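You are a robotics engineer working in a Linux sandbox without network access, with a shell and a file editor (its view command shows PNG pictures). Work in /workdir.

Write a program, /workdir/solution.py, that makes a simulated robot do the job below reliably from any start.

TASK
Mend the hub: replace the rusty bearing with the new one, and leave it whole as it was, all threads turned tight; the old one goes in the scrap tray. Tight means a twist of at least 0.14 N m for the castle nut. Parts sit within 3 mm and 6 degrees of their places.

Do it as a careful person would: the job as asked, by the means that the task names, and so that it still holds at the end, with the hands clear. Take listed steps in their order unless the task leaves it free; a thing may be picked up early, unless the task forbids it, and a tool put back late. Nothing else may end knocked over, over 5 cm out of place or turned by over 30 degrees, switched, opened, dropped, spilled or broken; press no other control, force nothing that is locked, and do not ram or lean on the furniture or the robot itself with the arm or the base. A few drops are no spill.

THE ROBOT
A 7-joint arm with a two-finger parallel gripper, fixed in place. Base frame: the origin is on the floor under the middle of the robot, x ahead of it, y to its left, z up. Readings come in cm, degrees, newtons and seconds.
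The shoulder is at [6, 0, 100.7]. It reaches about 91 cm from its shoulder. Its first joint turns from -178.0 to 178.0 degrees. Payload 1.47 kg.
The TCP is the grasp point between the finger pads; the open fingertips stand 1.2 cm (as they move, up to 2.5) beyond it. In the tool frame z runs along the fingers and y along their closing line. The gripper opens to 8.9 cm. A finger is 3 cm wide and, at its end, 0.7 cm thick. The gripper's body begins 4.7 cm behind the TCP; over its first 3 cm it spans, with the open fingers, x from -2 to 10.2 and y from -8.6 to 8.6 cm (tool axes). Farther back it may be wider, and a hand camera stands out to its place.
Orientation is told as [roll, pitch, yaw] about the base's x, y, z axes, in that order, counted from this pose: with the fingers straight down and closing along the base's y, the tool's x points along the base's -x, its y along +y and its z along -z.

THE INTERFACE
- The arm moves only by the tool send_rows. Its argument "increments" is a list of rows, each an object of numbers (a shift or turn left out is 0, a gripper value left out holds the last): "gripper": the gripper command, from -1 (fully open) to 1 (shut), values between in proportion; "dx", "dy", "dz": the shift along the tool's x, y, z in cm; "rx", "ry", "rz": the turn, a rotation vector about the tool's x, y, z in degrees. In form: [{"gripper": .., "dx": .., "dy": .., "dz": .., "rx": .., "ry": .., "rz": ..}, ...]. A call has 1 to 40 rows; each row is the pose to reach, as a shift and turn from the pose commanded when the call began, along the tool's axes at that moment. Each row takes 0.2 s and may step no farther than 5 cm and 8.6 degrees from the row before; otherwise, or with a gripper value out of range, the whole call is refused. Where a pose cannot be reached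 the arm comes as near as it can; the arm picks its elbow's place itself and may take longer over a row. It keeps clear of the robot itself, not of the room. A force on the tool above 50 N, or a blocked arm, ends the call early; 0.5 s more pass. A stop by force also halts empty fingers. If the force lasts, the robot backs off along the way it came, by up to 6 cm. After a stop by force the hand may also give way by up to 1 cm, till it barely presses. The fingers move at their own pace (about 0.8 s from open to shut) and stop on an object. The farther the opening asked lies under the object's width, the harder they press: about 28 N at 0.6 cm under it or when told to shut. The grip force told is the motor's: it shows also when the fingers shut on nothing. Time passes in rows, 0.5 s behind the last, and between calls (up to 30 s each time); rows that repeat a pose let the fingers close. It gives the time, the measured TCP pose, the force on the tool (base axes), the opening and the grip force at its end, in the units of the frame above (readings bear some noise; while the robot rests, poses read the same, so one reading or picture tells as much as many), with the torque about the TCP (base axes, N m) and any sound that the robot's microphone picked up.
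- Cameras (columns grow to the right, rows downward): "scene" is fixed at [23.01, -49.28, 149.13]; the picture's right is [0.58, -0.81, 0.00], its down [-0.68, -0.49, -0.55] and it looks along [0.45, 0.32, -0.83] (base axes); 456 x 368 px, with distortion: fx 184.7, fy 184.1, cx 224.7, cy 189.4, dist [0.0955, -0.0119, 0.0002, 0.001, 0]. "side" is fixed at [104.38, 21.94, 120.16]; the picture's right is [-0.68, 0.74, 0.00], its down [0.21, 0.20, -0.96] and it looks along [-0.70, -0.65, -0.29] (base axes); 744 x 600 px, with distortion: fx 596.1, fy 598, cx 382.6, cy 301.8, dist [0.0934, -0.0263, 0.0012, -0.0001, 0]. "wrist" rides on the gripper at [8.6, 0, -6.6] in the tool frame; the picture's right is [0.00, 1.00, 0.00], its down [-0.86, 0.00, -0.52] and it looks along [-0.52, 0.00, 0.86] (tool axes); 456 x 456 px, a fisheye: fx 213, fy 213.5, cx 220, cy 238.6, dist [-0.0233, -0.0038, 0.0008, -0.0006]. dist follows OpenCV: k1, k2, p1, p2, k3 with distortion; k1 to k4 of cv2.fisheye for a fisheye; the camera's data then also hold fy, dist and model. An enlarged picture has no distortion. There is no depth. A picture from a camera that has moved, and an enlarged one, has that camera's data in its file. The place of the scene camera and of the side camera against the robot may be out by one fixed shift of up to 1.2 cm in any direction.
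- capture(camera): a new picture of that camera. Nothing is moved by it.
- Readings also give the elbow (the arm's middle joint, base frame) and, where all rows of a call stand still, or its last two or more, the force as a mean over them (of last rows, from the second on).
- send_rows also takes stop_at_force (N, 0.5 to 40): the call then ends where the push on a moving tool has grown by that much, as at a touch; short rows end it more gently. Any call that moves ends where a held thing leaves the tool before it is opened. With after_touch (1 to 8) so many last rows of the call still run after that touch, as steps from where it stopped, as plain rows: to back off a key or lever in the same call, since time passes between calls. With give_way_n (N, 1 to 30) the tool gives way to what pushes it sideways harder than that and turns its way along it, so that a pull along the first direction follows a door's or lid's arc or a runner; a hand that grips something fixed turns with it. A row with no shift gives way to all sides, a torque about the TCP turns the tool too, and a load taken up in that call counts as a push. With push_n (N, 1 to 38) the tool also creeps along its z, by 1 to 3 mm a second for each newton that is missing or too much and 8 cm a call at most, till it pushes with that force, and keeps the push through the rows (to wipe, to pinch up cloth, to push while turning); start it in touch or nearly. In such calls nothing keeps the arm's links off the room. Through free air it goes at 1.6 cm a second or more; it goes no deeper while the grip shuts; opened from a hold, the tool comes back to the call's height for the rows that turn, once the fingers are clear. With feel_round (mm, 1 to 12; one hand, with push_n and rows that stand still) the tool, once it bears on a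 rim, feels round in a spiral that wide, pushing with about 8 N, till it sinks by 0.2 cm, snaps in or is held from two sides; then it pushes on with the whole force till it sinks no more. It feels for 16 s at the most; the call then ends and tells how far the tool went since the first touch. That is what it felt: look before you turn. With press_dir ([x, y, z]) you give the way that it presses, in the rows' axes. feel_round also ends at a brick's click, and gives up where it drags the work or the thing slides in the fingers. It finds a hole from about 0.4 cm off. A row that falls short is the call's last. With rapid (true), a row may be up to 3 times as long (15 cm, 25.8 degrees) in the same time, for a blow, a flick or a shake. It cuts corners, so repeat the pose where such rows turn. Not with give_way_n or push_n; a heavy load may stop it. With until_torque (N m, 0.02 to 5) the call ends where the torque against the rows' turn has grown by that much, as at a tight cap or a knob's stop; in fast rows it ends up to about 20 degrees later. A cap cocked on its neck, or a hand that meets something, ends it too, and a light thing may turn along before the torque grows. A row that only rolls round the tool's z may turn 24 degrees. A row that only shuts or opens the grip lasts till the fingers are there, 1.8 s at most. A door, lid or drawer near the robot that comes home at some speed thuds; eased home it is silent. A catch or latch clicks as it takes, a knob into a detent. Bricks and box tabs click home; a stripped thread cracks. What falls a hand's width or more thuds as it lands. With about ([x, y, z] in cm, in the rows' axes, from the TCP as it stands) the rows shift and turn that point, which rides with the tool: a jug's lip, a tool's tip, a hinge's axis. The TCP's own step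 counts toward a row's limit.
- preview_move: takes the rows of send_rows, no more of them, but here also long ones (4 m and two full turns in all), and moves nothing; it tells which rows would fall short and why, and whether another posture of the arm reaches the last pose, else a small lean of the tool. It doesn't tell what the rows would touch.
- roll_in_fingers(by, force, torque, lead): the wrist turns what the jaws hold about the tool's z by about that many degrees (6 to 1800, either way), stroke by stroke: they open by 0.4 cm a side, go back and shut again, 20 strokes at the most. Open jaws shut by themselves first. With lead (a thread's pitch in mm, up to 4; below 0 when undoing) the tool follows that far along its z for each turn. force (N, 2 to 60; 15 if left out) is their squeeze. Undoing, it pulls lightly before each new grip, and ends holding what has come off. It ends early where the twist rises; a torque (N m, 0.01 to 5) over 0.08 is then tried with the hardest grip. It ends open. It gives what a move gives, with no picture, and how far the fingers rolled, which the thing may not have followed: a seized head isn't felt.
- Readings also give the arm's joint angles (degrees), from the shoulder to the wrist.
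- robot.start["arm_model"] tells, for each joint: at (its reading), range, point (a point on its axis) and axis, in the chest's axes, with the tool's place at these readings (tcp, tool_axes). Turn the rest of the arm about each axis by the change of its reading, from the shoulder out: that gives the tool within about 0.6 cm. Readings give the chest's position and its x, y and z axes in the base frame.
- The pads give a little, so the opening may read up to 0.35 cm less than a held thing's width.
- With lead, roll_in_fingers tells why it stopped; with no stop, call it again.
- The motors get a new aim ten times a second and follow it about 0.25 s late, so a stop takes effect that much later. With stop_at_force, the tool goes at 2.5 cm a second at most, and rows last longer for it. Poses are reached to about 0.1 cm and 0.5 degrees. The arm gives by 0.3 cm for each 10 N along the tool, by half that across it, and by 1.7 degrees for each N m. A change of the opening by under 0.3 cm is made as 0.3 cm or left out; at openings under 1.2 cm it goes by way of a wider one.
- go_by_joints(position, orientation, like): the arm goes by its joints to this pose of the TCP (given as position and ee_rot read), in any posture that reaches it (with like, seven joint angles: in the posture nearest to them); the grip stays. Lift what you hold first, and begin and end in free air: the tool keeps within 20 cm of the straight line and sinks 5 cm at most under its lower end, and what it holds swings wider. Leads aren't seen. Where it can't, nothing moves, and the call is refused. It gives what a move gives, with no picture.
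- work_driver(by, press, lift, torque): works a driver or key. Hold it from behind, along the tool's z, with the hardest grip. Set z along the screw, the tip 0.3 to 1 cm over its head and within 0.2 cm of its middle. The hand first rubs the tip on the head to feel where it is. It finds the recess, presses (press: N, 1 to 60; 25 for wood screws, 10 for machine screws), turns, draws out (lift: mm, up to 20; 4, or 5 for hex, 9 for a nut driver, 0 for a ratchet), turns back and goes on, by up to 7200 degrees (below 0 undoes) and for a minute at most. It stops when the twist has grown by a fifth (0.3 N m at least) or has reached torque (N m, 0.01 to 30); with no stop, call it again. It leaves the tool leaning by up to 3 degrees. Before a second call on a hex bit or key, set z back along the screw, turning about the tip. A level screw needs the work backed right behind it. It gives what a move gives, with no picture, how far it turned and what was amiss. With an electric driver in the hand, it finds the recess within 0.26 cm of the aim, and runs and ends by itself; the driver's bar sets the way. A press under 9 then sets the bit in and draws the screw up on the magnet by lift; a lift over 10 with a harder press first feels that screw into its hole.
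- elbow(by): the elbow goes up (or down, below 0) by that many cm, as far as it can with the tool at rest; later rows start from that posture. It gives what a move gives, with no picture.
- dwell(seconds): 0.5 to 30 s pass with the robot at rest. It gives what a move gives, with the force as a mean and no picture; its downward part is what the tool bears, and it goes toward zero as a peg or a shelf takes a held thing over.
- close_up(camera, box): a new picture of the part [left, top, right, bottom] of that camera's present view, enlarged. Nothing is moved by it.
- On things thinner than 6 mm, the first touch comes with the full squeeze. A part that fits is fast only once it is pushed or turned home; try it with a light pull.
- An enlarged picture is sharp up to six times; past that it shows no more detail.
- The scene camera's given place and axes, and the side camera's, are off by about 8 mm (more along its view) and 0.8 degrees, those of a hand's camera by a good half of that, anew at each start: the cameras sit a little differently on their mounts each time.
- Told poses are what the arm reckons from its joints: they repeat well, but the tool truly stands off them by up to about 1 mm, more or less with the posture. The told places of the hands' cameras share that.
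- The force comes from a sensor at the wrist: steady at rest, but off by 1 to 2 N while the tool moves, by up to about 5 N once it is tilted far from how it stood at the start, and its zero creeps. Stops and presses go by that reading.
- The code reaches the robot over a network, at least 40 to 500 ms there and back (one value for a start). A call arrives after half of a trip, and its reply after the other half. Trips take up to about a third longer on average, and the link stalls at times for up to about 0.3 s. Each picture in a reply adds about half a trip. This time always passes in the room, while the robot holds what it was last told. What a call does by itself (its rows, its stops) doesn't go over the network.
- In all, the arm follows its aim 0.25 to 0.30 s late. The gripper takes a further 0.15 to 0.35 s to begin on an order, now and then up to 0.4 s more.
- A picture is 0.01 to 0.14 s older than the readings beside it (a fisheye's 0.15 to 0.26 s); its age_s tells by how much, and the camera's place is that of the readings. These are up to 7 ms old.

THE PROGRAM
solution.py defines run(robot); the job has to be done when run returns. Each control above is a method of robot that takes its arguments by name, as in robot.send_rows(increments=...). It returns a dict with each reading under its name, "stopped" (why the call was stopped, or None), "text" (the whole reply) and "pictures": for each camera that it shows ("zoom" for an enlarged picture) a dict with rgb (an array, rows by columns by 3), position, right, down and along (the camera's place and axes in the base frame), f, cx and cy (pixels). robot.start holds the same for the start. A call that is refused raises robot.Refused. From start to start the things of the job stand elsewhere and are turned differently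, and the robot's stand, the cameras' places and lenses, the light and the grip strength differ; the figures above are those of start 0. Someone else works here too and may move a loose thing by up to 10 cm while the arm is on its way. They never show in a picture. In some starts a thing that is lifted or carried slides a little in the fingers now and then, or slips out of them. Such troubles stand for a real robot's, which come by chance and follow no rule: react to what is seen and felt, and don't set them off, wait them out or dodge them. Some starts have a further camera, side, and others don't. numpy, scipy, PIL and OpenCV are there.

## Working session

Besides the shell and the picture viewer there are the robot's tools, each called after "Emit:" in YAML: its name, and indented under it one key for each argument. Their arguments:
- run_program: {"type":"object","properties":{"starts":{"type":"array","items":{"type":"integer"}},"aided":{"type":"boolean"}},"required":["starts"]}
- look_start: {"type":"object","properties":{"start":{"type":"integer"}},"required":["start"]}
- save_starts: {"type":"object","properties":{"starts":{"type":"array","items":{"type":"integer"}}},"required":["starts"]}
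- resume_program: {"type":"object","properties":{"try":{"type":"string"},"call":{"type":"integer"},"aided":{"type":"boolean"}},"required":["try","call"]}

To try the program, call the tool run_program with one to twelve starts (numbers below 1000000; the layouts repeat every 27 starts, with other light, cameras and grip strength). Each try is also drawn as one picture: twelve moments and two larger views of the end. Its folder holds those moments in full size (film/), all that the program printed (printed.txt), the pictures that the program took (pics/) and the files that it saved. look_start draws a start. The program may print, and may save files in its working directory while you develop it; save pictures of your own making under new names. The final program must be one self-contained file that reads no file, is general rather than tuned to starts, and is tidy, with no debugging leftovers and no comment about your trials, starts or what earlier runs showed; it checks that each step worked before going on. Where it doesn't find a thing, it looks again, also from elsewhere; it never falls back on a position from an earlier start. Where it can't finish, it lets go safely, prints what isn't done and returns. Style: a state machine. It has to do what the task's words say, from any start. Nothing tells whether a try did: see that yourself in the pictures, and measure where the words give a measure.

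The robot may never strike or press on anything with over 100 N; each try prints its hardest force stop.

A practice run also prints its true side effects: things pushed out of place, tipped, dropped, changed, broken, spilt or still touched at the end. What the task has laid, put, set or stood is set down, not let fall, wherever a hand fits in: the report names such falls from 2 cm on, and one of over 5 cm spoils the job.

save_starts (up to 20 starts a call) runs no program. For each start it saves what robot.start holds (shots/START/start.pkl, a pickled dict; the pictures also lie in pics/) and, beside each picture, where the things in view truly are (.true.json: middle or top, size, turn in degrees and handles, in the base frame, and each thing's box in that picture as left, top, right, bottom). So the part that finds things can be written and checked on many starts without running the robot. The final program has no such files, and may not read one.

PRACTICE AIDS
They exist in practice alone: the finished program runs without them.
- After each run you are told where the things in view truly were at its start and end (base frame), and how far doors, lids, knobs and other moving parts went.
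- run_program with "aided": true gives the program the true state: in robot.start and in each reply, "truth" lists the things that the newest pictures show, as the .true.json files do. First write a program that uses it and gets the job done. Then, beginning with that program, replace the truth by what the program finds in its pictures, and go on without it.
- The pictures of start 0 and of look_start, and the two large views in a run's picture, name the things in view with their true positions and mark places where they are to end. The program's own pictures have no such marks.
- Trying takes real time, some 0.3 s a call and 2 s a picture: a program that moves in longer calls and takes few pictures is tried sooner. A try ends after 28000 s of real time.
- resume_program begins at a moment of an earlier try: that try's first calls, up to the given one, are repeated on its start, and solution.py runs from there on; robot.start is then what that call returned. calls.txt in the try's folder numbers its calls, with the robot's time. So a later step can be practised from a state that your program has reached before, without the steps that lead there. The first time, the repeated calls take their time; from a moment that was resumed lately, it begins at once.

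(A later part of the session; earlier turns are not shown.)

```bash
cd /workdir; wc -l src/*; cat src/e_arm.py
```

```text
   72 src/a_geometry.py
  156 src/b_shapes.py
  253 src/c_vision.py
  205 src/d_bench.py
  187 src/e_arm.py
  344 src/f_site.py
  467 src/g_hands.py
  205 src/h_job.py
 1889 total
# --------------------------------------------------------------------- arm

FULL_OPENING = 8.9
CAMERA_PLACE = np.array([8.6, 0.0, -6.6])
USUAL_POSTURES = ([-25, 0, 100, 0, 60, 0], [-25, 0, 130, 0, 60, 0], [0, 0, 100, 0, 60, 0])  # joints 2 to 7
NEAREST, FARTHEST = 33.0, 67.0  # distances from the shoulder between which the hand works freely


class Trouble(Exception):
    """A step did not work."""


class OutOfReach(Trouble):
    """The arm fell short of a pose."""


class Missed(Trouble):
    """The fingers did not get hold of a part."""


class Slipped(Trouble):
    """The held part has left the fingers."""


class Arm:
    """Moves in the base frame, and pictures from the wrist."""

    def __init__(self, robot):
        self.robot = robot
        self.shoulder = np.add(robot.start['chest position'], robot.start['arm_model']['point'][1])
        self.opening = FULL_OPENING
        self.held_width = None
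        self.mount_error = np.zeros(6)
        self.note(robot.start, resync=True)
        self.first_view = self.wide_view()

    def note(self, reply, resync=False):
        """Take in a reply; with resync, later moves count from where the tool is."""
        self.reply, self.settled = reply, False
        self.hand = (np.array(reply['position']), axes_of(reply['ee_rot']), reply['grip_width'])
        if resync:
            self.position, self.axes = self.hand[:2]

    @property
    def frame(self):
        return Pose(*self.hand[:2])

    @property
    def joints(self):
        return self.reply['joint angles']

    def way_to(self, position, axes):
        """Shift and turn in the tool's axes; a roll goes the way that the last joint allows."""
        spin = Rotation.from_matrix(self.axes.T @ axes).as_rotvec(degrees=True)
        angle = np.linalg.norm(spin)
        if abs(spin[2]) > max(0.95 * angle, 90) and abs(self.joints[6] + spin[2]) > 180:
            spin *= 1 - 360 / angle
        return self.axes.T @ (position - self.position), spin

    def row(self, shift, spin):
        values = [1 - 2 * self.opening / FULL_OPENING, *shift, *spin]
        return dict(zip(('gripper', 'dx', 'dy', 'dz', 'rx', 'ry', 'rz'), map(float, values)))

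    def can_reach(self, poses):
        rows = [self.row(*self.way_to(*pose)) for pose in poses]
        try:
            return 'fall short' not in self.robot.preview_move(increments=rows)['text']
        except self.robot.Refused:
            return False

    def send(self, steps, guard=None):
        """Send a row for each (shift, spin). With a guard, a push of that force ends them: tells if one did."""
        rows = [self.row(*step) for step in steps]
        reply = self.robot.send_rows(increments=rows, **({'stop_at_force': guard} if guard else {}))
        short = 'out of reach' in reply['text']
        self.position, self.axes = self.position + self.axes @ steps[-1][0], self.axes @ turn(steps[-1][1])
        self.note(reply, resync=short or bool(reply['stopped']))
        if self.held_width and ('left the tool' in reply['text'] or self.hand[2] < self.held_width - 0.55):
            raise Slipped('the part slipped out of the fingers')
        if short:
            raise OutOfReach('a pose is out of reach')
        if reply['stopped'] and not (guard and 'as much as was asked' in reply['text']):
            raise Trouble(f'the arm was stopped: {reply["stopped"]}')
        return bool(reply['stopped'])

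    def move(self, position=None, axes=None, step=4.5, guard=None, rest=1):
        """Go straight to a pose; tells if the guard ended the move."""
        position = self.position if position is None else position
        axes = self.axes if axes is None else axes
        shift, spin = self.way_to(position, axes)
        count = max(np.linalg.norm(shift) / step, np.linalg.norm(spin) / 8, 0.1)
        count = math.ceil(count if guard else count * math.pi / 2)
        if count + rest > 40:
            half_way = (self.position + position) / 2, self.axes @ turn(spin / 2)
            return self.move(*half_way, step, guard, 0) or self.move(position, axes, step, guard, rest)
        shares = np.arange(1, count + 1) / count
        if not guard:
            shares = (1 - np.cos(shares * math.pi)) / 2
        return self.send([(share * shift, share * spin) for share in [*shares, *[1.0] * rest]], guard)

    def follow(self, poses):
        """Pass through poses that lie close together, a row for each."""
        for first in range(0, len(poses), 30):
            self.send([self.way_to(*pose) for pose in poses[first:first + 30]])

    def trim(self):
        """Take out what the last move missed its aim by."""
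        position, axes = self.position, self.axes
        for _ in range(3):
            if np.linalg.norm(self.hand[0] - position) < 0.05:
                break
            self.note(self.reply, resync=True)
            self.move(position, axes, rest=3)

    def sink(self, z, guard, slow=1.0):
        """Go straight down to a height, the last stretch slowly; tells if a touch ended it."""
        if self.position[2] > z + slow and self.move(at_height(self.position, z + slow), step=0.5, guard=guard + 1):
            return True
        return slow > 0 and self.move(at_height(self.position, z), step=0.15, guard=guard)

    def set_opening(self, opening):
        self.opening = float(np.clip(opening, 0, FULL_OPENING))
        self.move(rest=2)

    def pose_at(self, joints):
        """The tool's pose at these joint angles."""
        model = self.robot.start['arm_model']
        link = Pose(self.robot.start['chest position'])
        for angle, at, point, axis in zip(joints, model['at'], model['point'], model['axis']):
            swing = turn((angle - at) * unit(np.array(axis)))
            link = Pose(link.point(point - swing @ point), link.axes @ swing)
        return link.point(model['tcp']), link.axes @ np.transpose(model['tool_axes'])

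    def swing(self, position, axes, like=None):
        """Go by the joints; tells if the robot found a way."""
        posture = {} if like is None else {'like': like.tolist()}
        try:
            reply = self.robot.go_by_joints(position=position.tolist(), orientation=ee_rot_of(axes), **posture)
        except self.robot.Refused:
            return False
        self.note(reply, resync=True)
        return True

    def go_by_joints(self, position, axes):
        """Go to a pose in free air, with the elbow up and the wrist unwound; by stages if the arm is wound up."""
        postures = [np.array([heading_of(position - self.shoulder), *posture]) for posture in USUAL_POSTURES]
        for stages_left in (4, 3, 2, 1):
            if any(self.swing(position, axes, posture) for posture in postures):
                return
            self.note(self.robot.elbow(by=30), resync=True)
            stage = self.joints + (postures[0] - self.joints) / stages_left
            self.swing(*self.pose_at(stage), stage)
        if not any(self.swing(position, axes, posture) for posture in (*postures, None)):
            raise OutOfReach('the arm finds no way to its goal')

    def roll(self, calls=5, **how):
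        """Turn what lies between the fingers until the robot gives a reason to stop; returns its words."""
        for _ in range(calls):
            self.note(self.robot.roll_in_fingers(**how), resync=True)
            if 'stopped:' in self.reply['text']:
                return self.reply['text'].split('stopped:')[1].strip()
        return 'it turns on and on'

    def settle(self):
        """Let the arm come to rest: a picture is a little older than the readings beside it."""
        if not self.settled:
            self.note(self.robot.dwell(seconds=0.6))
            self.settled = True

    def wide_view(self):
        self.settle()
        return View(self.robot.capture(camera='wrist')['pictures']['wrist'], self.hand, self.mount_error)

    def close_view(self, point, half):
        """An enlarged picture of what lies within half of the point."""
        self.settle()
        first = self.first_view
        point = Pose(*first.hand[:2]).point(self.frame.local(point))
        side, down, _ = (freedom[:3] for freedom in across(first, point, half, 0))
        corners = first.project(point + np.array([side, -side, down, -down]))
        size = np.array(first.rgb.shape[1::-1])
        reach = np.clip(np.ptp(corners, axis=0).max() / 2, size[0] / 12, size[0] / 3.5)
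        middle = np.clip(corners.mean(0), reach, size - reach)
        box = [int(v) for v in (*(middle - reach), *(middle + reach))]
        return View(self.robot.close_up(camera='wrist', box=box)['pictures']['zoom'], self.hand, self.mount_error)
```

```bash
cd /workdir; cat src/g_hands.py
```

```text
# ---------------------------------------------------------------- handling

FOOT_TILT = 52.0        # only a slanted hand gets down to the spindle's foot
CLEARANCE = 1.5         # between a carried part and what it passes over
LEAST_OBSTACLE = 3.5    # a carried part clears this height anywhere
ANY_TILT = 90
SQUEEZE = 0.8           # the opening asked lies this far under the part's width
LIES_STILL = 0.978      # the levelness at which a part that is let go stays in its place
DRAG = 4.5              # how far a part that is hemmed in is drawn
MOUNT_STAGES = (13.6, 10.6, 8.0, 5.9, 4.7)
WASHER_STAGES = (8.0, 5.9)  # the hub's heights just before the spindle's tip meets its washers

Way = collections.namedtuple('Way', 'heading tilt spare')


class Hands:
    """Takes parts, carries them and sets them down."""

    def __init__(self, arm, site):
        self.arm, self.site = arm, site
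        self.held = None
        self.grasp = None       # the held part's pose in the tool's frame
        self.failed_ways = []
        self.misses = collections.Counter()     # of each part, since it was last dragged clear

    # -- taking

    def ways(self, part, tilt):
        """The ways to take the part; on the spindle there is only one."""
        site = self.site
        if not site.on_spindle(part):
            return part.ways(site.heading, tilt)
        heading = min((way[0] for way in part.ways(site.heading, 0)), key=lambda h: abs(wrap(h - site.heading)))
        return [(heading, FOOT_TILT if part.shape is BEARING else 0, 0)]

    def choose_way(self, part, tilt):
        site, bench = self.site, self.site.bench
        grown = bench.grown(site.placed(but=part))
        rated = []
        for heading, slant, drawback in self.ways(part, tilt):
            position, axes = part.grip_pose(part.pose, heading, slant)
            drawback += abs(wrap(heading - site.heading)) / 150 * (1 + max(slant, 0) / 25)
            drawback += sum(2 * np.allclose(axes, a, atol=0.3) + np.allclose(axes[2], a[2], atol=0.1)
                            for p, a in self.failed_ways if apart(position, p) < 2)
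            for spare in part.spares:
                opening = part.span(part.pose, heading) + spare
                if not bench.pinches_tray(position, axes, opening):
                    room = bench.room(grown, position, axes, opening)
                    rated.append((drawback - room - 0.7 * spare, Way(heading, slant, spare), position, axes))
        unreachable = set()
        for _, way, position, axes in sorted(rated, key=lambda rating: rating[0])[:60]:
            if way[:2] not in unreachable and self.reachable(position, axes):
                return way
            unreachable.add(way[:2])
        raise Missed(f'the fingers cannot get at the {part.name}')

    def reachable(self, position, axes):
        return self.arm.can_reach([(at_height(position, self.site.bench.z + TRAVEL_HEIGHT), axes), (position, axes)])

    def hover(self, position):
        return at_height(position, min(position[2] + 7, self.site.bench.z + TRAVEL_HEIGHT))

    def aim_at(self, part, tilt):
        """Hover over the part until a look bears out the way in which it is to be taken."""
        arm, site = self.arm, self.site
        if part.pose is None:
            site.search(part)
        if site.on_spindle(part) and part is not site.cap:
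            site.see_axis(FOOT_TILT if part.shape is BEARING else 0.0)
        way = self.choose_way(part, tilt)
        for _ in range(4):
            position, axes = part.grip_pose(part.pose, *way[:2])
            arm.opening = min(part.span(part.pose, way.heading) + way.spare, FULL_OPENING)
            site.travel(self.hover(position), axes)
            if site.look(part, part.pose):
                headings = (heading for heading, _, _ in self.ways(part, tilt))
                way = way._replace(heading=min(headings, key=lambda heading: abs(wrap(heading - way.heading))))
            else:
                site.search(part)
                way = self.choose_way(part, tilt)
            position, axes = part.grip_pose(part.pose, *way[:2])
            if apart(position, arm.position) < 0.9 and np.allclose(axes, arm.axes, atol=0.12):
                return way
        raise Trouble(f'the {part.name} does not stay where it is seen')

    def straddle(self, part, tilt=0.0):
        """Bring the open fingers round the part; returns the width at which they will meet it."""
        arm = self.arm
        way = self.aim_at(part, tilt)
        position, axes = part.grip_pose(part.pose, *way[:2])
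        width = part.grip_width(part.pose, way.heading)
        arm.opening = min(part.span(part.pose, way.heading) + way.spare, FULL_OPENING)
        arm.move(at_height(position, arm.position[2]), axes)
        arm.trim()
        if not arm.sink(position[2], guard=3):
            arm.trim()
        elif arm.position[2] > position[2] + 0.45 - min(part.grip_height, 0):
            self.failed_ways.append((position, axes))
            raise Missed(f'the fingers were stopped above the {part.name}')
        elif part.thin:     # fingers that do not press on the ground ride over it
            arm.move(arm.position - 0.4 * UP)
        else:
            arm.move(arm.position + (0.03 + (fingertip(width) - fingertip(arm.opening)) * -axes[2, 2]) * UP)
        return width

    def pick(self, part, tilt=0.0):
        """Take the part, unscrewing it if it is the nut on its thread, and lift it clear."""
        arm, site = self.arm, self.site
        width = self.straddle(part, tilt)
        if part is site.nut and site.on_spindle(part):
            grasp = part.resting(0, np.zeros(3), part.phase)
            grasp = Pose([0, 0, arm.frame.local(part.pose.origin)[2]], attitude(0).T @ grasp.axes)
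            reason = arm.roll(by=-1800, force=30, torque=0.5, lead=-THREAD_PITCH)
            if 'still held' not in reason:
                raise Trouble(f'the {part.name} did not come off: {reason}')
        else:
            grasp = Pose(arm.frame.local(part.pose.origin), arm.frame.axes.T @ part.pose.axes)
        arm.set_opening(width - SQUEEZE)
        if abs(arm.hand[2] - width) > 0.45:
            self.failed_ways.append((arm.position, arm.axes))
            raise Missed(f'the fingers did not close on the {part.name}')
        self.held, self.grasp, arm.held_width, part.pose = part, self.squared(part, grasp), arm.hand[2], None
        self.lift()

    @staticmethod
    def squared(part, grasp):
        """The grasp after the closing pads have centred the part and squared it up."""
        axis = grasp.axes[:, 2]
        square = unit(axis * ([1, 0, 1] if abs(axis[1]) < 0.7 else [0, 1, 0]))
        axes = turn(np.degrees(np.cross(axis, square))) @ grasp.axes
        return Pose(part.middle(grasp) * [1, 0, 1] - part.shape.height / 2 * axes[:, 2], axes)

    def fetch(self, part, tilt=0.0, leeway=5):
        """Get the part into the hand upright and at this tilt, setting it down in between as often as that takes."""
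        if part is self.site.hub:
            self.right_hub()
        elif self.misses[part] >= 2 and part.pose and not self.site.on_spindle(part):
            self.drag_clear(part)
        for _ in range(6):
            try:
                self.pick(part, tilt)
            except Missed:
                self.misses[part] += 1
                raise
            upright = part.levelness(attitude(0, self.levelling_tilt()) @ self.grasp.axes) > 0.99
            if upright and abs(self.levelling_tilt() - tilt) < leeway:
                return
            self.park(tilt)
        raise Trouble(f'the {part.name} cannot be set upright')

    def drag_clear(self, part):
        """Press the shut fingers on a part that is hemmed in, and draw it to where there is more room."""
        arm, site, bench = self.arm, self.site, self.site.bench
        middle, placed = part.middle(part.pose), site.placed(but=part)
        clear = bench.clearance(bench.heights(placed) > part.lowest(part.pose) - bench.z + 0.3)
        if clear[bench.cells(middle)] > part.shape.radius + 2.5:
            return
        paths = [middle + np.outer((0.3, 1, 2, DRAG), toward(heading)) for heading in range(0, 360, 15)]
        start, *_, end = max(paths, key=lambda path: clear[bench.cells(path)].sum())
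        position, grown = at_height(start, part.highest(part.pose) + fingertip(0)), bench.grown(placed)
        attitudes = [attitude(site.heading + turned) for turned in (0, 45, -45, 90, -90)]
        axes = max(attitudes, key=lambda axes: (self.reachable(position, axes), bench.room(grown, position, axes, 0)))
        self.misses[part], arm.opening = 0, 0
        site.travel(self.hover(position), axes)
        arm.sink(position[2] - 1.2, guard=5, slow=2.0)
        if arm.position[2] < position[2] + 0.3:
            part.pose, part.last_seen = None, end
            arm.move(arm.position + end - start, step=0.4)
        arm.move(self.hover(arm.position), step=1.0)
        arm.set_opening(FULL_OPENING)

    # -- a hub that has fallen over

    def right_hub(self):
        """Tip it from its nose onto its side, and from there onto its foot."""
        site, hub = self.site, self.site.hub
        for _ in range(4):
            if hub.pose is None:
                site.search(hub)
            pose, axis = hub.pose, hub.pose.axes[:, 2]
            if hub.upright(pose):
                return
            site.straighten_arm()
            if pose.tilt > 160:
                way = self.clearest_way(pose.origin)
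                hinge = pose.point(HUB.height * UP) + NOSE_RADIUS * way
                self.tip_hub([(pose.origin + 1.3 * UP, attitude(heading_of(-way)))], hub.width, hinge, way, 44)
                hub.last_seen = hinge + 1.5 * way
            else:
                way, rim = -unit(FLAT * axis), unit(UP - axis[2] * axis)
                hinge = pose.point(FLANGE_TOP * UP) - HUB.radius * rim
                if not site.bench.seen_bare(hinge + 13 * way):
                    raise Trouble('the hub would be tipped off the bench')
                self.tip_hub(hub.flange_grips(rim), FLANGE_TOP - FLANGE_FOOT, hinge, way, pose.tilt - 62)
                hub.last_seen = hinge + HUB.radius * way
        raise Trouble('the hub cannot be set upright')

    def clearest_way(self, place):
        """The direction in which it has room to roll over from a place; across the arm is the easiest."""
        bench = self.site.bench
        heights, outward = bench.heights(self.site.placed(but=self.site.hub)), unit(place - self.arm.shoulder)

        def drawback(way):
            in_the_way = sum(heights[bench.distances(place + step * way) < 8].mean() for step in (7, 14))
            return in_the_way + apart(place + 10 * way, bench.foot) / 20 + abs(way @ outward) / 2

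        return min((toward(heading) for heading in range(0, 360, 20)), key=drawback)

    def tip_hub(self, grips, width, hinge, way, angle):
        """Take it by one of these grips, swing it this way over a hinge on the bench and let it fall on."""
        arm, site, bench = self.arm, self.site, self.site.bench
        arm.opening = width + 2.4
        swings = [turn(a * np.cross(UP, way)) for a in np.arange(0, angle, 3)]
        grown = bench.grown(site.placed(but=site.hub))
        paths = [[(hinge + swing @ (position - hinge), swing @ axes) for swing in swings] for position, axes in grips]
        paths.sort(key=lambda path: -min(bench.room(grown, *pose, arm.opening) for pose in path[::5]))
        for path in paths:
            position, axes = path[0]
            above = at_height(position, bench.z + TRAVEL_HEIGHT), attitude(heading_of(axes[:, 0]))
            before = position - 4 * axes[:, 2], axes
            if arm.can_reach([above, before, *path[::5], path[-1]]):
                break
        else:
            raise Trouble('the hub is out of reach')
        site.travel(*above)
        site.hub.pose = None
        if arm.move(*before, step=0.5, guard=7) or arm.move(position, step=0.5, guard=4):
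            raise Trouble('the fingers were stopped above the hub')
        arm.set_opening(width - SQUEEZE)
        arm.follow(path)
        arm.set_opening(width + 2.4)
        arm.move(arm.position - 5 * arm.axes[:, 2], step=1.0)

    # -- holding

    def held_pose(self):
        frame = self.arm.frame
        return Pose(frame.point(self.grasp.origin), frame.axes @ self.grasp.axes)

    def check_grasp(self):
        """See how the part sits in the fingers now, most often as before or lower; returns the view."""
        part, guess, frame = self.held, self.held_pose(), self.arm.frame
        x, y, z = frame.axes.T
        view = self.arm.close_view(part.middle(guess), part.shape.radius + 1.5)
        small = slides(0.08 * y) + (spins(4 * guess.axes[:, 2]) if part.period else [])
        others = [(SPINDLE, Pose(self.site.bench.foot))]
        best = fit([view], part.shape, guess, slides(0.8 * UP) + small, others)
        for reach, swing, gain in ((0.3, 0, 1.03), (1.5, 0, 1.03), (0.4, 8, 1.12)):
            pose = fit([view], part.shape, best, slides(reach * x, reach * z) + spins(swing * y) + small, others)
            if pose.score > best.score * (1.25 if part is self.site.nut else gain):
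                best = pose
        if best.score >= part.least_score:
            self.grasp = Pose(frame.local(best.origin), frame.axes.T @ best.axes)
        return view

    def passing_heights(self, poses):
        """For each pose, the lowest height of the TCP at which hand and held part clear what is below."""
        bench = self.site.bench
        tops = bench.z + CLEARANCE + np.clip(bench.grown(self.site.placed())[-1], LEAST_OBSTACLE, SPINDLE.height)
        load = self.grasp.point(np.vstack([self.held.shape.hull, np.zeros(3)]))
        body = np.vstack([hand_points(round(self.arm.held_width, 1)), load])
        return np.array([(tops[bench.cells(position + body @ axes.T)] - body @ axes[2]).max()
                         for position, axes in poses])

    def lift(self):
        """Raise the held part until it is clear of its surroundings."""
        arm = self.arm
        for _ in range(3):
            height = self.passing_heights([(arm.position, arm.axes)])[0]
            if height < arm.position[2] + 0.25:
                break
            arm.move(at_height(arm.position, height), step=2.0)
            self.check_grasp()

    def carry(self, position, axes):
        """Take the held part to above a pose, slowly and no higher than need be: a slip then does little harm."""
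        arm = self.arm
        shift, spin = arm.way_to(at_height(position, arm.position[2]), axes)
        shares = np.linspace(0, 1, math.ceil(max(np.linalg.norm(shift), np.linalg.norm(spin) / 5)) + 2)
        poses = [(arm.position + arm.axes @ (share * shift), arm.axes @ turn(share * spin)) for share in shares]
        heights = self.passing_heights(poses)
        heights[0] = max(heights[0], arm.position[2])
        heights = np.minimum(np.maximum.accumulate(heights), np.maximum.accumulate(heights[::-1])[::-1])
        steps = np.arange(len(poses))
        heights = (heights - 1.5 * np.maximum(np.abs(steps[:, None] - steps) - 1, 0)).max(1)
        if heights[0] > arm.position[2] + 0.5:
            arm.move(at_height(arm.position, heights[0]), step=2.0)
        arm.follow([(at_height(position, height), axes) for (position, axes), height in zip(poses, heights)])

    def levelling_tilt(self, least=LEAST_TILT, most=MOST_TILT):
        """The tilt of the hand that brings the held part nearest to upright; its present one if that will do."""
        tilts = np.arange(least, most + 0.1, 0.5)
        best = max(tilts, key=lambda tilt: self.held.levelness(attitude(0, tilt) @ self.grasp.axes))
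        present = round(math.degrees(math.asin(self.arm.axes[2, 0])))
        return present if abs(best - present) < 2 and least <= present <= most else best

    def hand_pose(self, place, heading, tilt):
        """Where the hand is when the held part stands on the place."""
        axes = attitude(heading, tilt)
        pose = Pose(axes @ self.grasp.origin, axes @ self.grasp.axes)
        return place - at_height(self.held.middle(pose), self.held.lowest(pose)), axes

    # -- setting down

    def descend(self, place, heading, stages, tilts=(LEAST_TILT, MOST_TILT)):
        """Lower the held part onto a place, aiming anew at each stage's height; tells how far above it touched."""
        arm, bench, part = self.arm, self.site.bench, self.held

        def aim(point):
            return self.hand_pose(point, heading, self.levelling_tilt(*tilts))

        self.carry(*aim(place))
        for stage in stages:
            if arm.sink(aim(at_height(place, bench.z + stage))[0][2], part.touch, slow=1.2):
                break
            place = self.see_through_bore(self.check_grasp(), place)
            arm.move(*aim(at_height(place - self.washers_offset(place, stage), bench.z + stage)))
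            arm.trim()
        else:
            arm.sink(aim(place)[0][2] - 0.8, part.touch, slow=2.0)
        self.check_grasp()
        return part.lowest(self.held_pose()) - place[2]

    def release(self):
        """Open the fingers and draw them off; returns the pose in which the part was left."""
        arm, part, pose = self.arm, self.held, self.held_pose()
        opening, arm.held_width, self.held = arm.held_width + 1.4, None, None
        part.last_seen = pose.origin
        arm.set_opening(opening)
        if part.levelness(pose.axes) < LIES_STILL:      # it may fall toward the hand
            arm.move(arm.position - 2 * part.shape.radius * arm.axes[:, 2], step=1.0)
        arm.move(self.hover(arm.position), step=2.0)
        return pose

    def free_spots(self, part):
        """Bare places for the part, the best first: near the hub, and out of the slanted hand's way."""
        site, bench = self.site, self.site.bench
        taken = bench.heights(site.placed(but=part)) > 0
        goals = [site.seat_pose(site.new_bearing), site.new_bearing.pose, bench.tray]
        for goal in filter(None, goals if part is not site.new_bearing else []):
            pose = site.new_bearing.grip_pose(Pose(goal.origin), site.heading, FOOT_TILT)
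            taken |= bench.underside(*pose, 6.5) < part.shape.height + 2.5
        if part is not site.hub and site.on_spindle(site.hub):
            for spot in self.free_spots(site.hub)[:1]:
                taken |= bench.distances(spot) < HUB.radius + 1
        clear = bench.clearance(taken) - part.shape.radius
        reach = bench.distances(self.arm.shoulder)
        cost = bench.distances(bench.foot) - 5 * np.minimum(clear, 3.5)
        cost[(clear < 0.5) | (reach < NEAREST + 3) | (reach > FARTHEST) | (bench.distances(bench.foot) > 38)] = np.inf
        spots = []
        while np.isfinite(cost.min()) and len(spots) < 40:
            spots.append(bench.points[np.unravel_index(np.argmin(cost), cost.shape)])
            cost[bench.distances(spots[-1]) < 3] = np.inf
        return spots

    def choose_place(self, places, tilt, next_tilt):
        """The first place and heading with room for the hand now and at the next grip, else the roomiest."""
        site, part = self.site, self.held
        grown = site.bench.grown(site.placed())
        crown = attitude(0, tilt) @ self.grasp.axes[:, 2]
        aside = heading_of(crown) if abs(crown[2]) < 0.5 else 0     # left on its side, it is to point the hand's way
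        rated = []
        for rank, place in enumerate(places):
            for turned in (0, 30, -30, 60, -60, 90, -90) if aside or max(tilt, next_tilt) > 20 else (0,):
                heading = site.heading + turned
                poses = self.hand_pose(place, heading - aside, tilt), part.grip_pose(Pose(place), heading, next_tilt)
                room = min(site.bench.room(grown, *pose, part.width + 1.6) for pose in poses)
                rated.append((rank / 30 + abs(turned) / 150 - room, place, heading - aside, poses))
        for _ in range(2):
            for _, place, heading, poses in sorted(rated, key=lambda rating: rating[0])[:40]:
                if all(self.reachable(*pose) for pose in poses):
                    return place, heading
            self.untwist()
        raise Trouble(f'there is no place for the {part.name}')

    def set_down(self, places, next_tilt=0.0):
        """Set the held part on one of the places, as near upright as the hand can turn it, and look at it."""
        site, part = self.site, self.held
        place, heading = self.choose_place(places, self.levelling_tilt(), next_tilt)
        if self.descend(place, heading, [place[2] - site.bench.z + 3.5]) > 1.3:
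            site.bench.clutter[site.bench.distances(place) < part.shape.radius + 1] = TRAY_RIM
            raise Trouble(f'something is under the {part.name}')
        pose = self.release()
        if part.levelness(pose.axes) >= LIES_STILL:
            site.look(part, part.resting(180 * (pose.tilt > 90), at_height(pose.origin, place[2]), pose.yaw))
        site.straighten_arm()

    def park(self, next_tilt=0.0):
        self.set_down(self.free_spots(self.held), next_tilt)

    def see_through_bore(self, view, place):
        """The place, moved onto the spindle's tip if that shows clearly through the held bearing."""
        bench = self.site.bench
        if self.held is not self.site.new_bearing or apart(place, bench.foot) > 1:
            return place
        pose = fit([view], SPINDLE, Pose(at_height(place, bench.z)), level(0.4), [(BEARING, self.held_pose())])
        return at_height(pose.origin, place[2]) if pose.score > 0.45 else place

    def washers_offset(self, place, stage):
        """How far the washers that ride in the held hub lie off its axis, when they are next to be threaded."""
        site, hub = self.site, self.held_pose()
        if self.held is not site.hub or stage not in WASHER_STAGES or apart(place, site.bench.foot) > 1:
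            return 0
        view = self.arm.close_view(hub.point(RIDERS.height * UP), 2.8)
        seen = []
        for part in (site.washer, site.lock_washer):
            guess = Pose(hub.point((part.seat - HUB_SEAT) * UP), hub.axes)
            pose = fit_turned([view], part.shape, guess, level(0.45), part.period)
            if pose.score >= part.least_score:
                seen.append(pose.origin - site.hub.middle(hub))
        return np.clip(FLAT * np.mean(seen, axis=0), -0.25, 0.25) if seen else 0

    def untwist(self):
        """Put the arm in its usual posture, unless it holds the hub, whose loose washers must stay level."""
        if self.held is not self.site.hub:
            self.site.go_home()

    def mount(self, axis, rest):
        """Lower the held part on this axis until it comes to rest at this height, and keep hold of it."""
        site, part = self.site, self.held
        place, heading, tilts = at_height(axis, site.bench.z + rest), site.heading, (LEAST_TILT, MOST_TILT)
        if part is site.hub:
            heading += wrap(heading_of(self.arm.axes[:, 0]) - self.held_pose().yaw, part.period)
        elif part is site.nut:
            tilts = (0, 0)
        elif part.shape is BEARING:
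            tilts = (FOOT_TILT - 3, MOST_TILT)
        if not self.reachable(*self.hand_pose(place, heading, self.levelling_tilt(*tilts))):
            self.untwist()
        stages = [stage for stage in MOUNT_STAGES if stage > rest + 0.6]
        for _ in range(2):
            if self.descend(place, heading, stages, tilts) < 0.5:
                return
            self.lift()
        raise Trouble(f'the {part.name} does not go down on the spindle')

    def tamp(self):
        """Run the fingertips down beside the thread: that levels a washer which hangs askew on it."""
        arm, site = self.arm, self.site
        arm.opening = 2.2
        for turned in (0, 60):
            site.travel(site.bench.foot + TRAVEL_HEIGHT * UP, attitude(site.heading + turned))
            arm.trim()
            arm.sink(site.bench.z + site.nut.seat + 0.2 + fingertip(arm.opening), guard=8, slow=2.5)

    def lose(self):
        """Note that the held part is gone."""
        self.held.last_seen = self.held_pose().origin
        self.held = self.arm.held_width = None

    def let_go(self):
        """Leave the hand empty, open and clear of everything."""
        arm = self.arm
        if self.held:
            try:
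                self.lift()
                self.park()
            except Slipped:
                self.lose()
            except (Trouble, arm.robot.Refused):
                if self.held:
                    arm.sink(self.site.bench.z, self.held.touch)
                    self.release()
        arm.set_opening(arm.hand[2] + 1.2)
        arm.move(at_height(arm.position, max(arm.position[2], self.site.bench.z + TRAVEL_HEIGHT)), step=2.0)
```

```bash
cd /workdir; cat src/h_job.py
```

```text
# --------------------------------------------------------------------- job

ATTEMPTS = 8
PINCH_ATTEMPTS = 24     # a washer that lies flat gives the pads little hold
NUT_TORQUE = 0.25       # N m; the task asks for at least 0.14
NUT_REST = 12.4         # height at which the nut meets its thread
CAP_PUSH = 25.0


class Job:
    """The state machine. A state checks its own work and names the next; after a trouble it runs again."""

    STEPS = {'find_hub': 'finding the hub',
             'map_bench': 'finding the tray and the new bearing',
             'take_cap_off': 'taking the dust cap off',
             'take_nut_off': 'unscrewing the castle nut',
             'take_hub_off': 'lifting the hub off',
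             'scrap_old_bearing': 'laying the rusty bearing in the scrap tray',
             'seat_new_bearing': 'seating the new bearing',
             'put_hub_on': 'putting the hub back',
             'complete_stack': 'putting the outer bearing and the washers back',
             'start_nut': 'putting the castle nut back',
             'tighten_nut': 'tightening the castle nut',
             'press_cap_on': 'pressing the dust cap on',
             'finish': 'making sure that the rusty bearing is still in the tray'}

    def __init__(self, robot):
        self.robot = robot
        self.arm = Arm(robot)
        self.site = Site(self.arm)
        self.hands = Hands(self.arm, self.site)

    def run(self):
        state, failures = 'find_hub', collections.Counter()
        while state != 'done':
            try:
                state = getattr(self, state)()
            except (Trouble, self.robot.Refused) as trouble:
                print(f'Trouble with {self.STEPS[state]}: {trouble}')
                failures[state] += 1
                self.recover(trouble)
                if failures[state] == (PINCH_ATTEMPTS if state == 'complete_stack' else ATTEMPTS):
                    steps = list(self.STEPS.values())
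                    print('Not done: ' + '; '.join(steps[steps.index(self.STEPS[state]):]))
                    return
        print('The hub is mended.')

    def recover(self, trouble):
        if isinstance(trouble, Slipped):
            self.hands.lose()
        if self.site.bench:
            try:
                self.hands.let_go()
                self.site.go_home()
            except (Trouble, self.robot.Refused) as further:
                print(f'Trouble with getting clear: {further}')

    def put_aside(self, part):
        self.hands.fetch(part, leeway=ANY_TILT)
        self.hands.park()
        if part.pose is None:
            raise Trouble(f'the {part.name} is not where it was set down')

    def put_on(self, part, tilt=0.0, leeway=5):
        """Lay a loose part on its seat, unless it has found its way there already."""
        site, hands = self.site, self.hands
        if part.pose is None:
            site.search(part)
        if not site.seated(part):
            site.see_axis(tilt)
            hands.fetch(part, tilt, leeway)
            hands.mount(site.bench.foot, part.seat)
            pose = hands.release()
            if tilt == FOOT_TILT:
                site.go_home()
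            site.look_from_above(part, site.seat_pose(part, pose.yaw))
        if not site.seated(part):
            raise Trouble(f'the {part.name} is not on its seat')

    def see_washers(self):
        """Look for the washers on the spindle; tells if both are seated."""
        site, washers = self.site, (self.site.washer, self.site.lock_washer)
        for part in washers:
            if part.pose is None or site.on_spindle(part):
                site.look_from_above(part, site.seat_pose(part))
        return all(map(site.seated, washers))

    def find_hub(self):
        self.site.find_hub()
        self.site.calibrate()
        return 'map_bench'

    def map_bench(self):
        site = self.site
        site.survey(keep=True)
        if site.bench.tray is None:
            site.survey(FURTHER_POSES, keep=True)
        if site.bench.tray is None:
            raise Trouble('the scrap tray was not found')
        site.comb(site.new_bearing)
        site.first_views = list(site.views)
        return 'take_cap_off'

    def take_cap_off(self):
        self.put_aside(self.site.cap)
        return 'take_nut_off'

    def take_nut_off(self):
        self.put_aside(self.site.nut)
        return 'take_hub_off'

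    def take_hub_off(self):
        site = self.site
        self.put_aside(site.hub)
        site.note(site.old_bearing, site.seat_pose(site.old_bearing))
        return 'scrap_old_bearing'

    def scrap_old_bearing(self):
        site, hands, old = self.site, self.hands, self.site.old_bearing
        if old.pose is None:
            site.search(old)
        site.see_tray_again()
        if not site.bench.in_tray(old.pose.origin):
            hands.fetch(old, leeway=ANY_TILT)
            hands.set_down([site.bench.tray.point([along, 0, TRAY_FLOOR]) for along in (0, 1.5, -1.5)])
            site.see_tray_again()
        if old.pose is None or not site.bench.in_tray(old.pose.origin):
            raise Trouble(f'the {old.name} is not seen in the tray')
        return 'seat_new_bearing'

    def seat_new_bearing(self):
        self.put_on(self.site.new_bearing, FOOT_TILT)
        return 'put_hub_on'

    def put_hub_on(self):
        self.put_on(self.site.hub)
        return 'complete_stack'

    def complete_stack(self):
        """The outer bearing and the washers ride on with the hub; one that fell off is put back by itself."""
        site = self.site
        if not self.see_washers():
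            self.hands.tamp()
            self.see_washers()
        if not site.seated(site.washer):
            for part in filter(site.on_spindle, (site.lock_washer, site.washer)):
                self.put_aside(part)
            self.put_on(site.outer_bearing, leeway=ANY_TILT)
            self.put_on(site.washer, PINCH_TILT, ANY_TILT)
        self.put_on(site.lock_washer, PINCH_TILT, ANY_TILT)
        return 'start_nut'

    def start_nut(self):
        site, hands, nut = self.site, self.hands, self.site.nut
        if nut.pose is None:
            site.search(nut)
        if not site.on_spindle(nut):
            site.see_axis()
            hands.fetch(nut)
            hands.mount(site.bench.foot, NUT_REST)
            self.arm.roll(by=360, force=20, torque=NUT_TORQUE, lead=THREAD_PITCH, calls=1)
            nut.pose = hands.release()
        return 'tighten_nut'

    def tighten_nut(self):
        site, arm, nut = self.site, self.arm, self.site.nut
        if not site.look_from_above(nut, site.seat_pose(nut).moved(np.r_[0.4 * UP, 0, 0, 0])):
            return 'start_nut'
        self.hands.straddle(nut)
        reason = arm.roll(by=1800, force=20, torque=NUT_TORQUE, lead=THREAD_PITCH)
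        arm.move(self.hands.hover(arm.position), step=2.0)
        site.look_from_above(nut, site.seat_pose(nut))
        if 'rose to the torque' not in reason or not site.seated(nut):
            raise Trouble(f'the {nut.name} is not tight on its seat: {reason}')
        return 'press_cap_on'

    def press_cap_on(self):
        site, arm, hands, cap = self.site, self.arm, self.hands, self.site.cap
        if cap.pose is None:
            site.search(cap)
        if apart(cap.pose.origin, site.bench.foot) < HUB.radius:    # an earlier attempt left it on the hub
            self.put_aside(cap)
        site.see_axis()
        axis = site.hub.pose.origin if site.look(site.hub, site.seat_pose(site.hub, site.heading)) else site.bench.foot
        hands.fetch(cap)
        hands.mount(axis, cap.seat)
        arm.move(arm.position - 2 * UP, step=0.1, guard=CAP_PUSH)
        clicked = 'snap' in arm.reply['text']
        hands.release()
        site.look_from_above(cap, site.seat_pose(cap))
        if not (clicked and site.seated(cap)):
            raise Trouble(f'the {cap.name} has not clicked home')
        return 'finish'

    def finish(self):
        site, old = self.site, self.site.old_bearing
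        if old.pose:
            site.look_from_above(old, old.pose)
        self.scrap_old_bearing()
        site.go_home()
        return 'done'


def run(robot):
    Job(robot).run()
```

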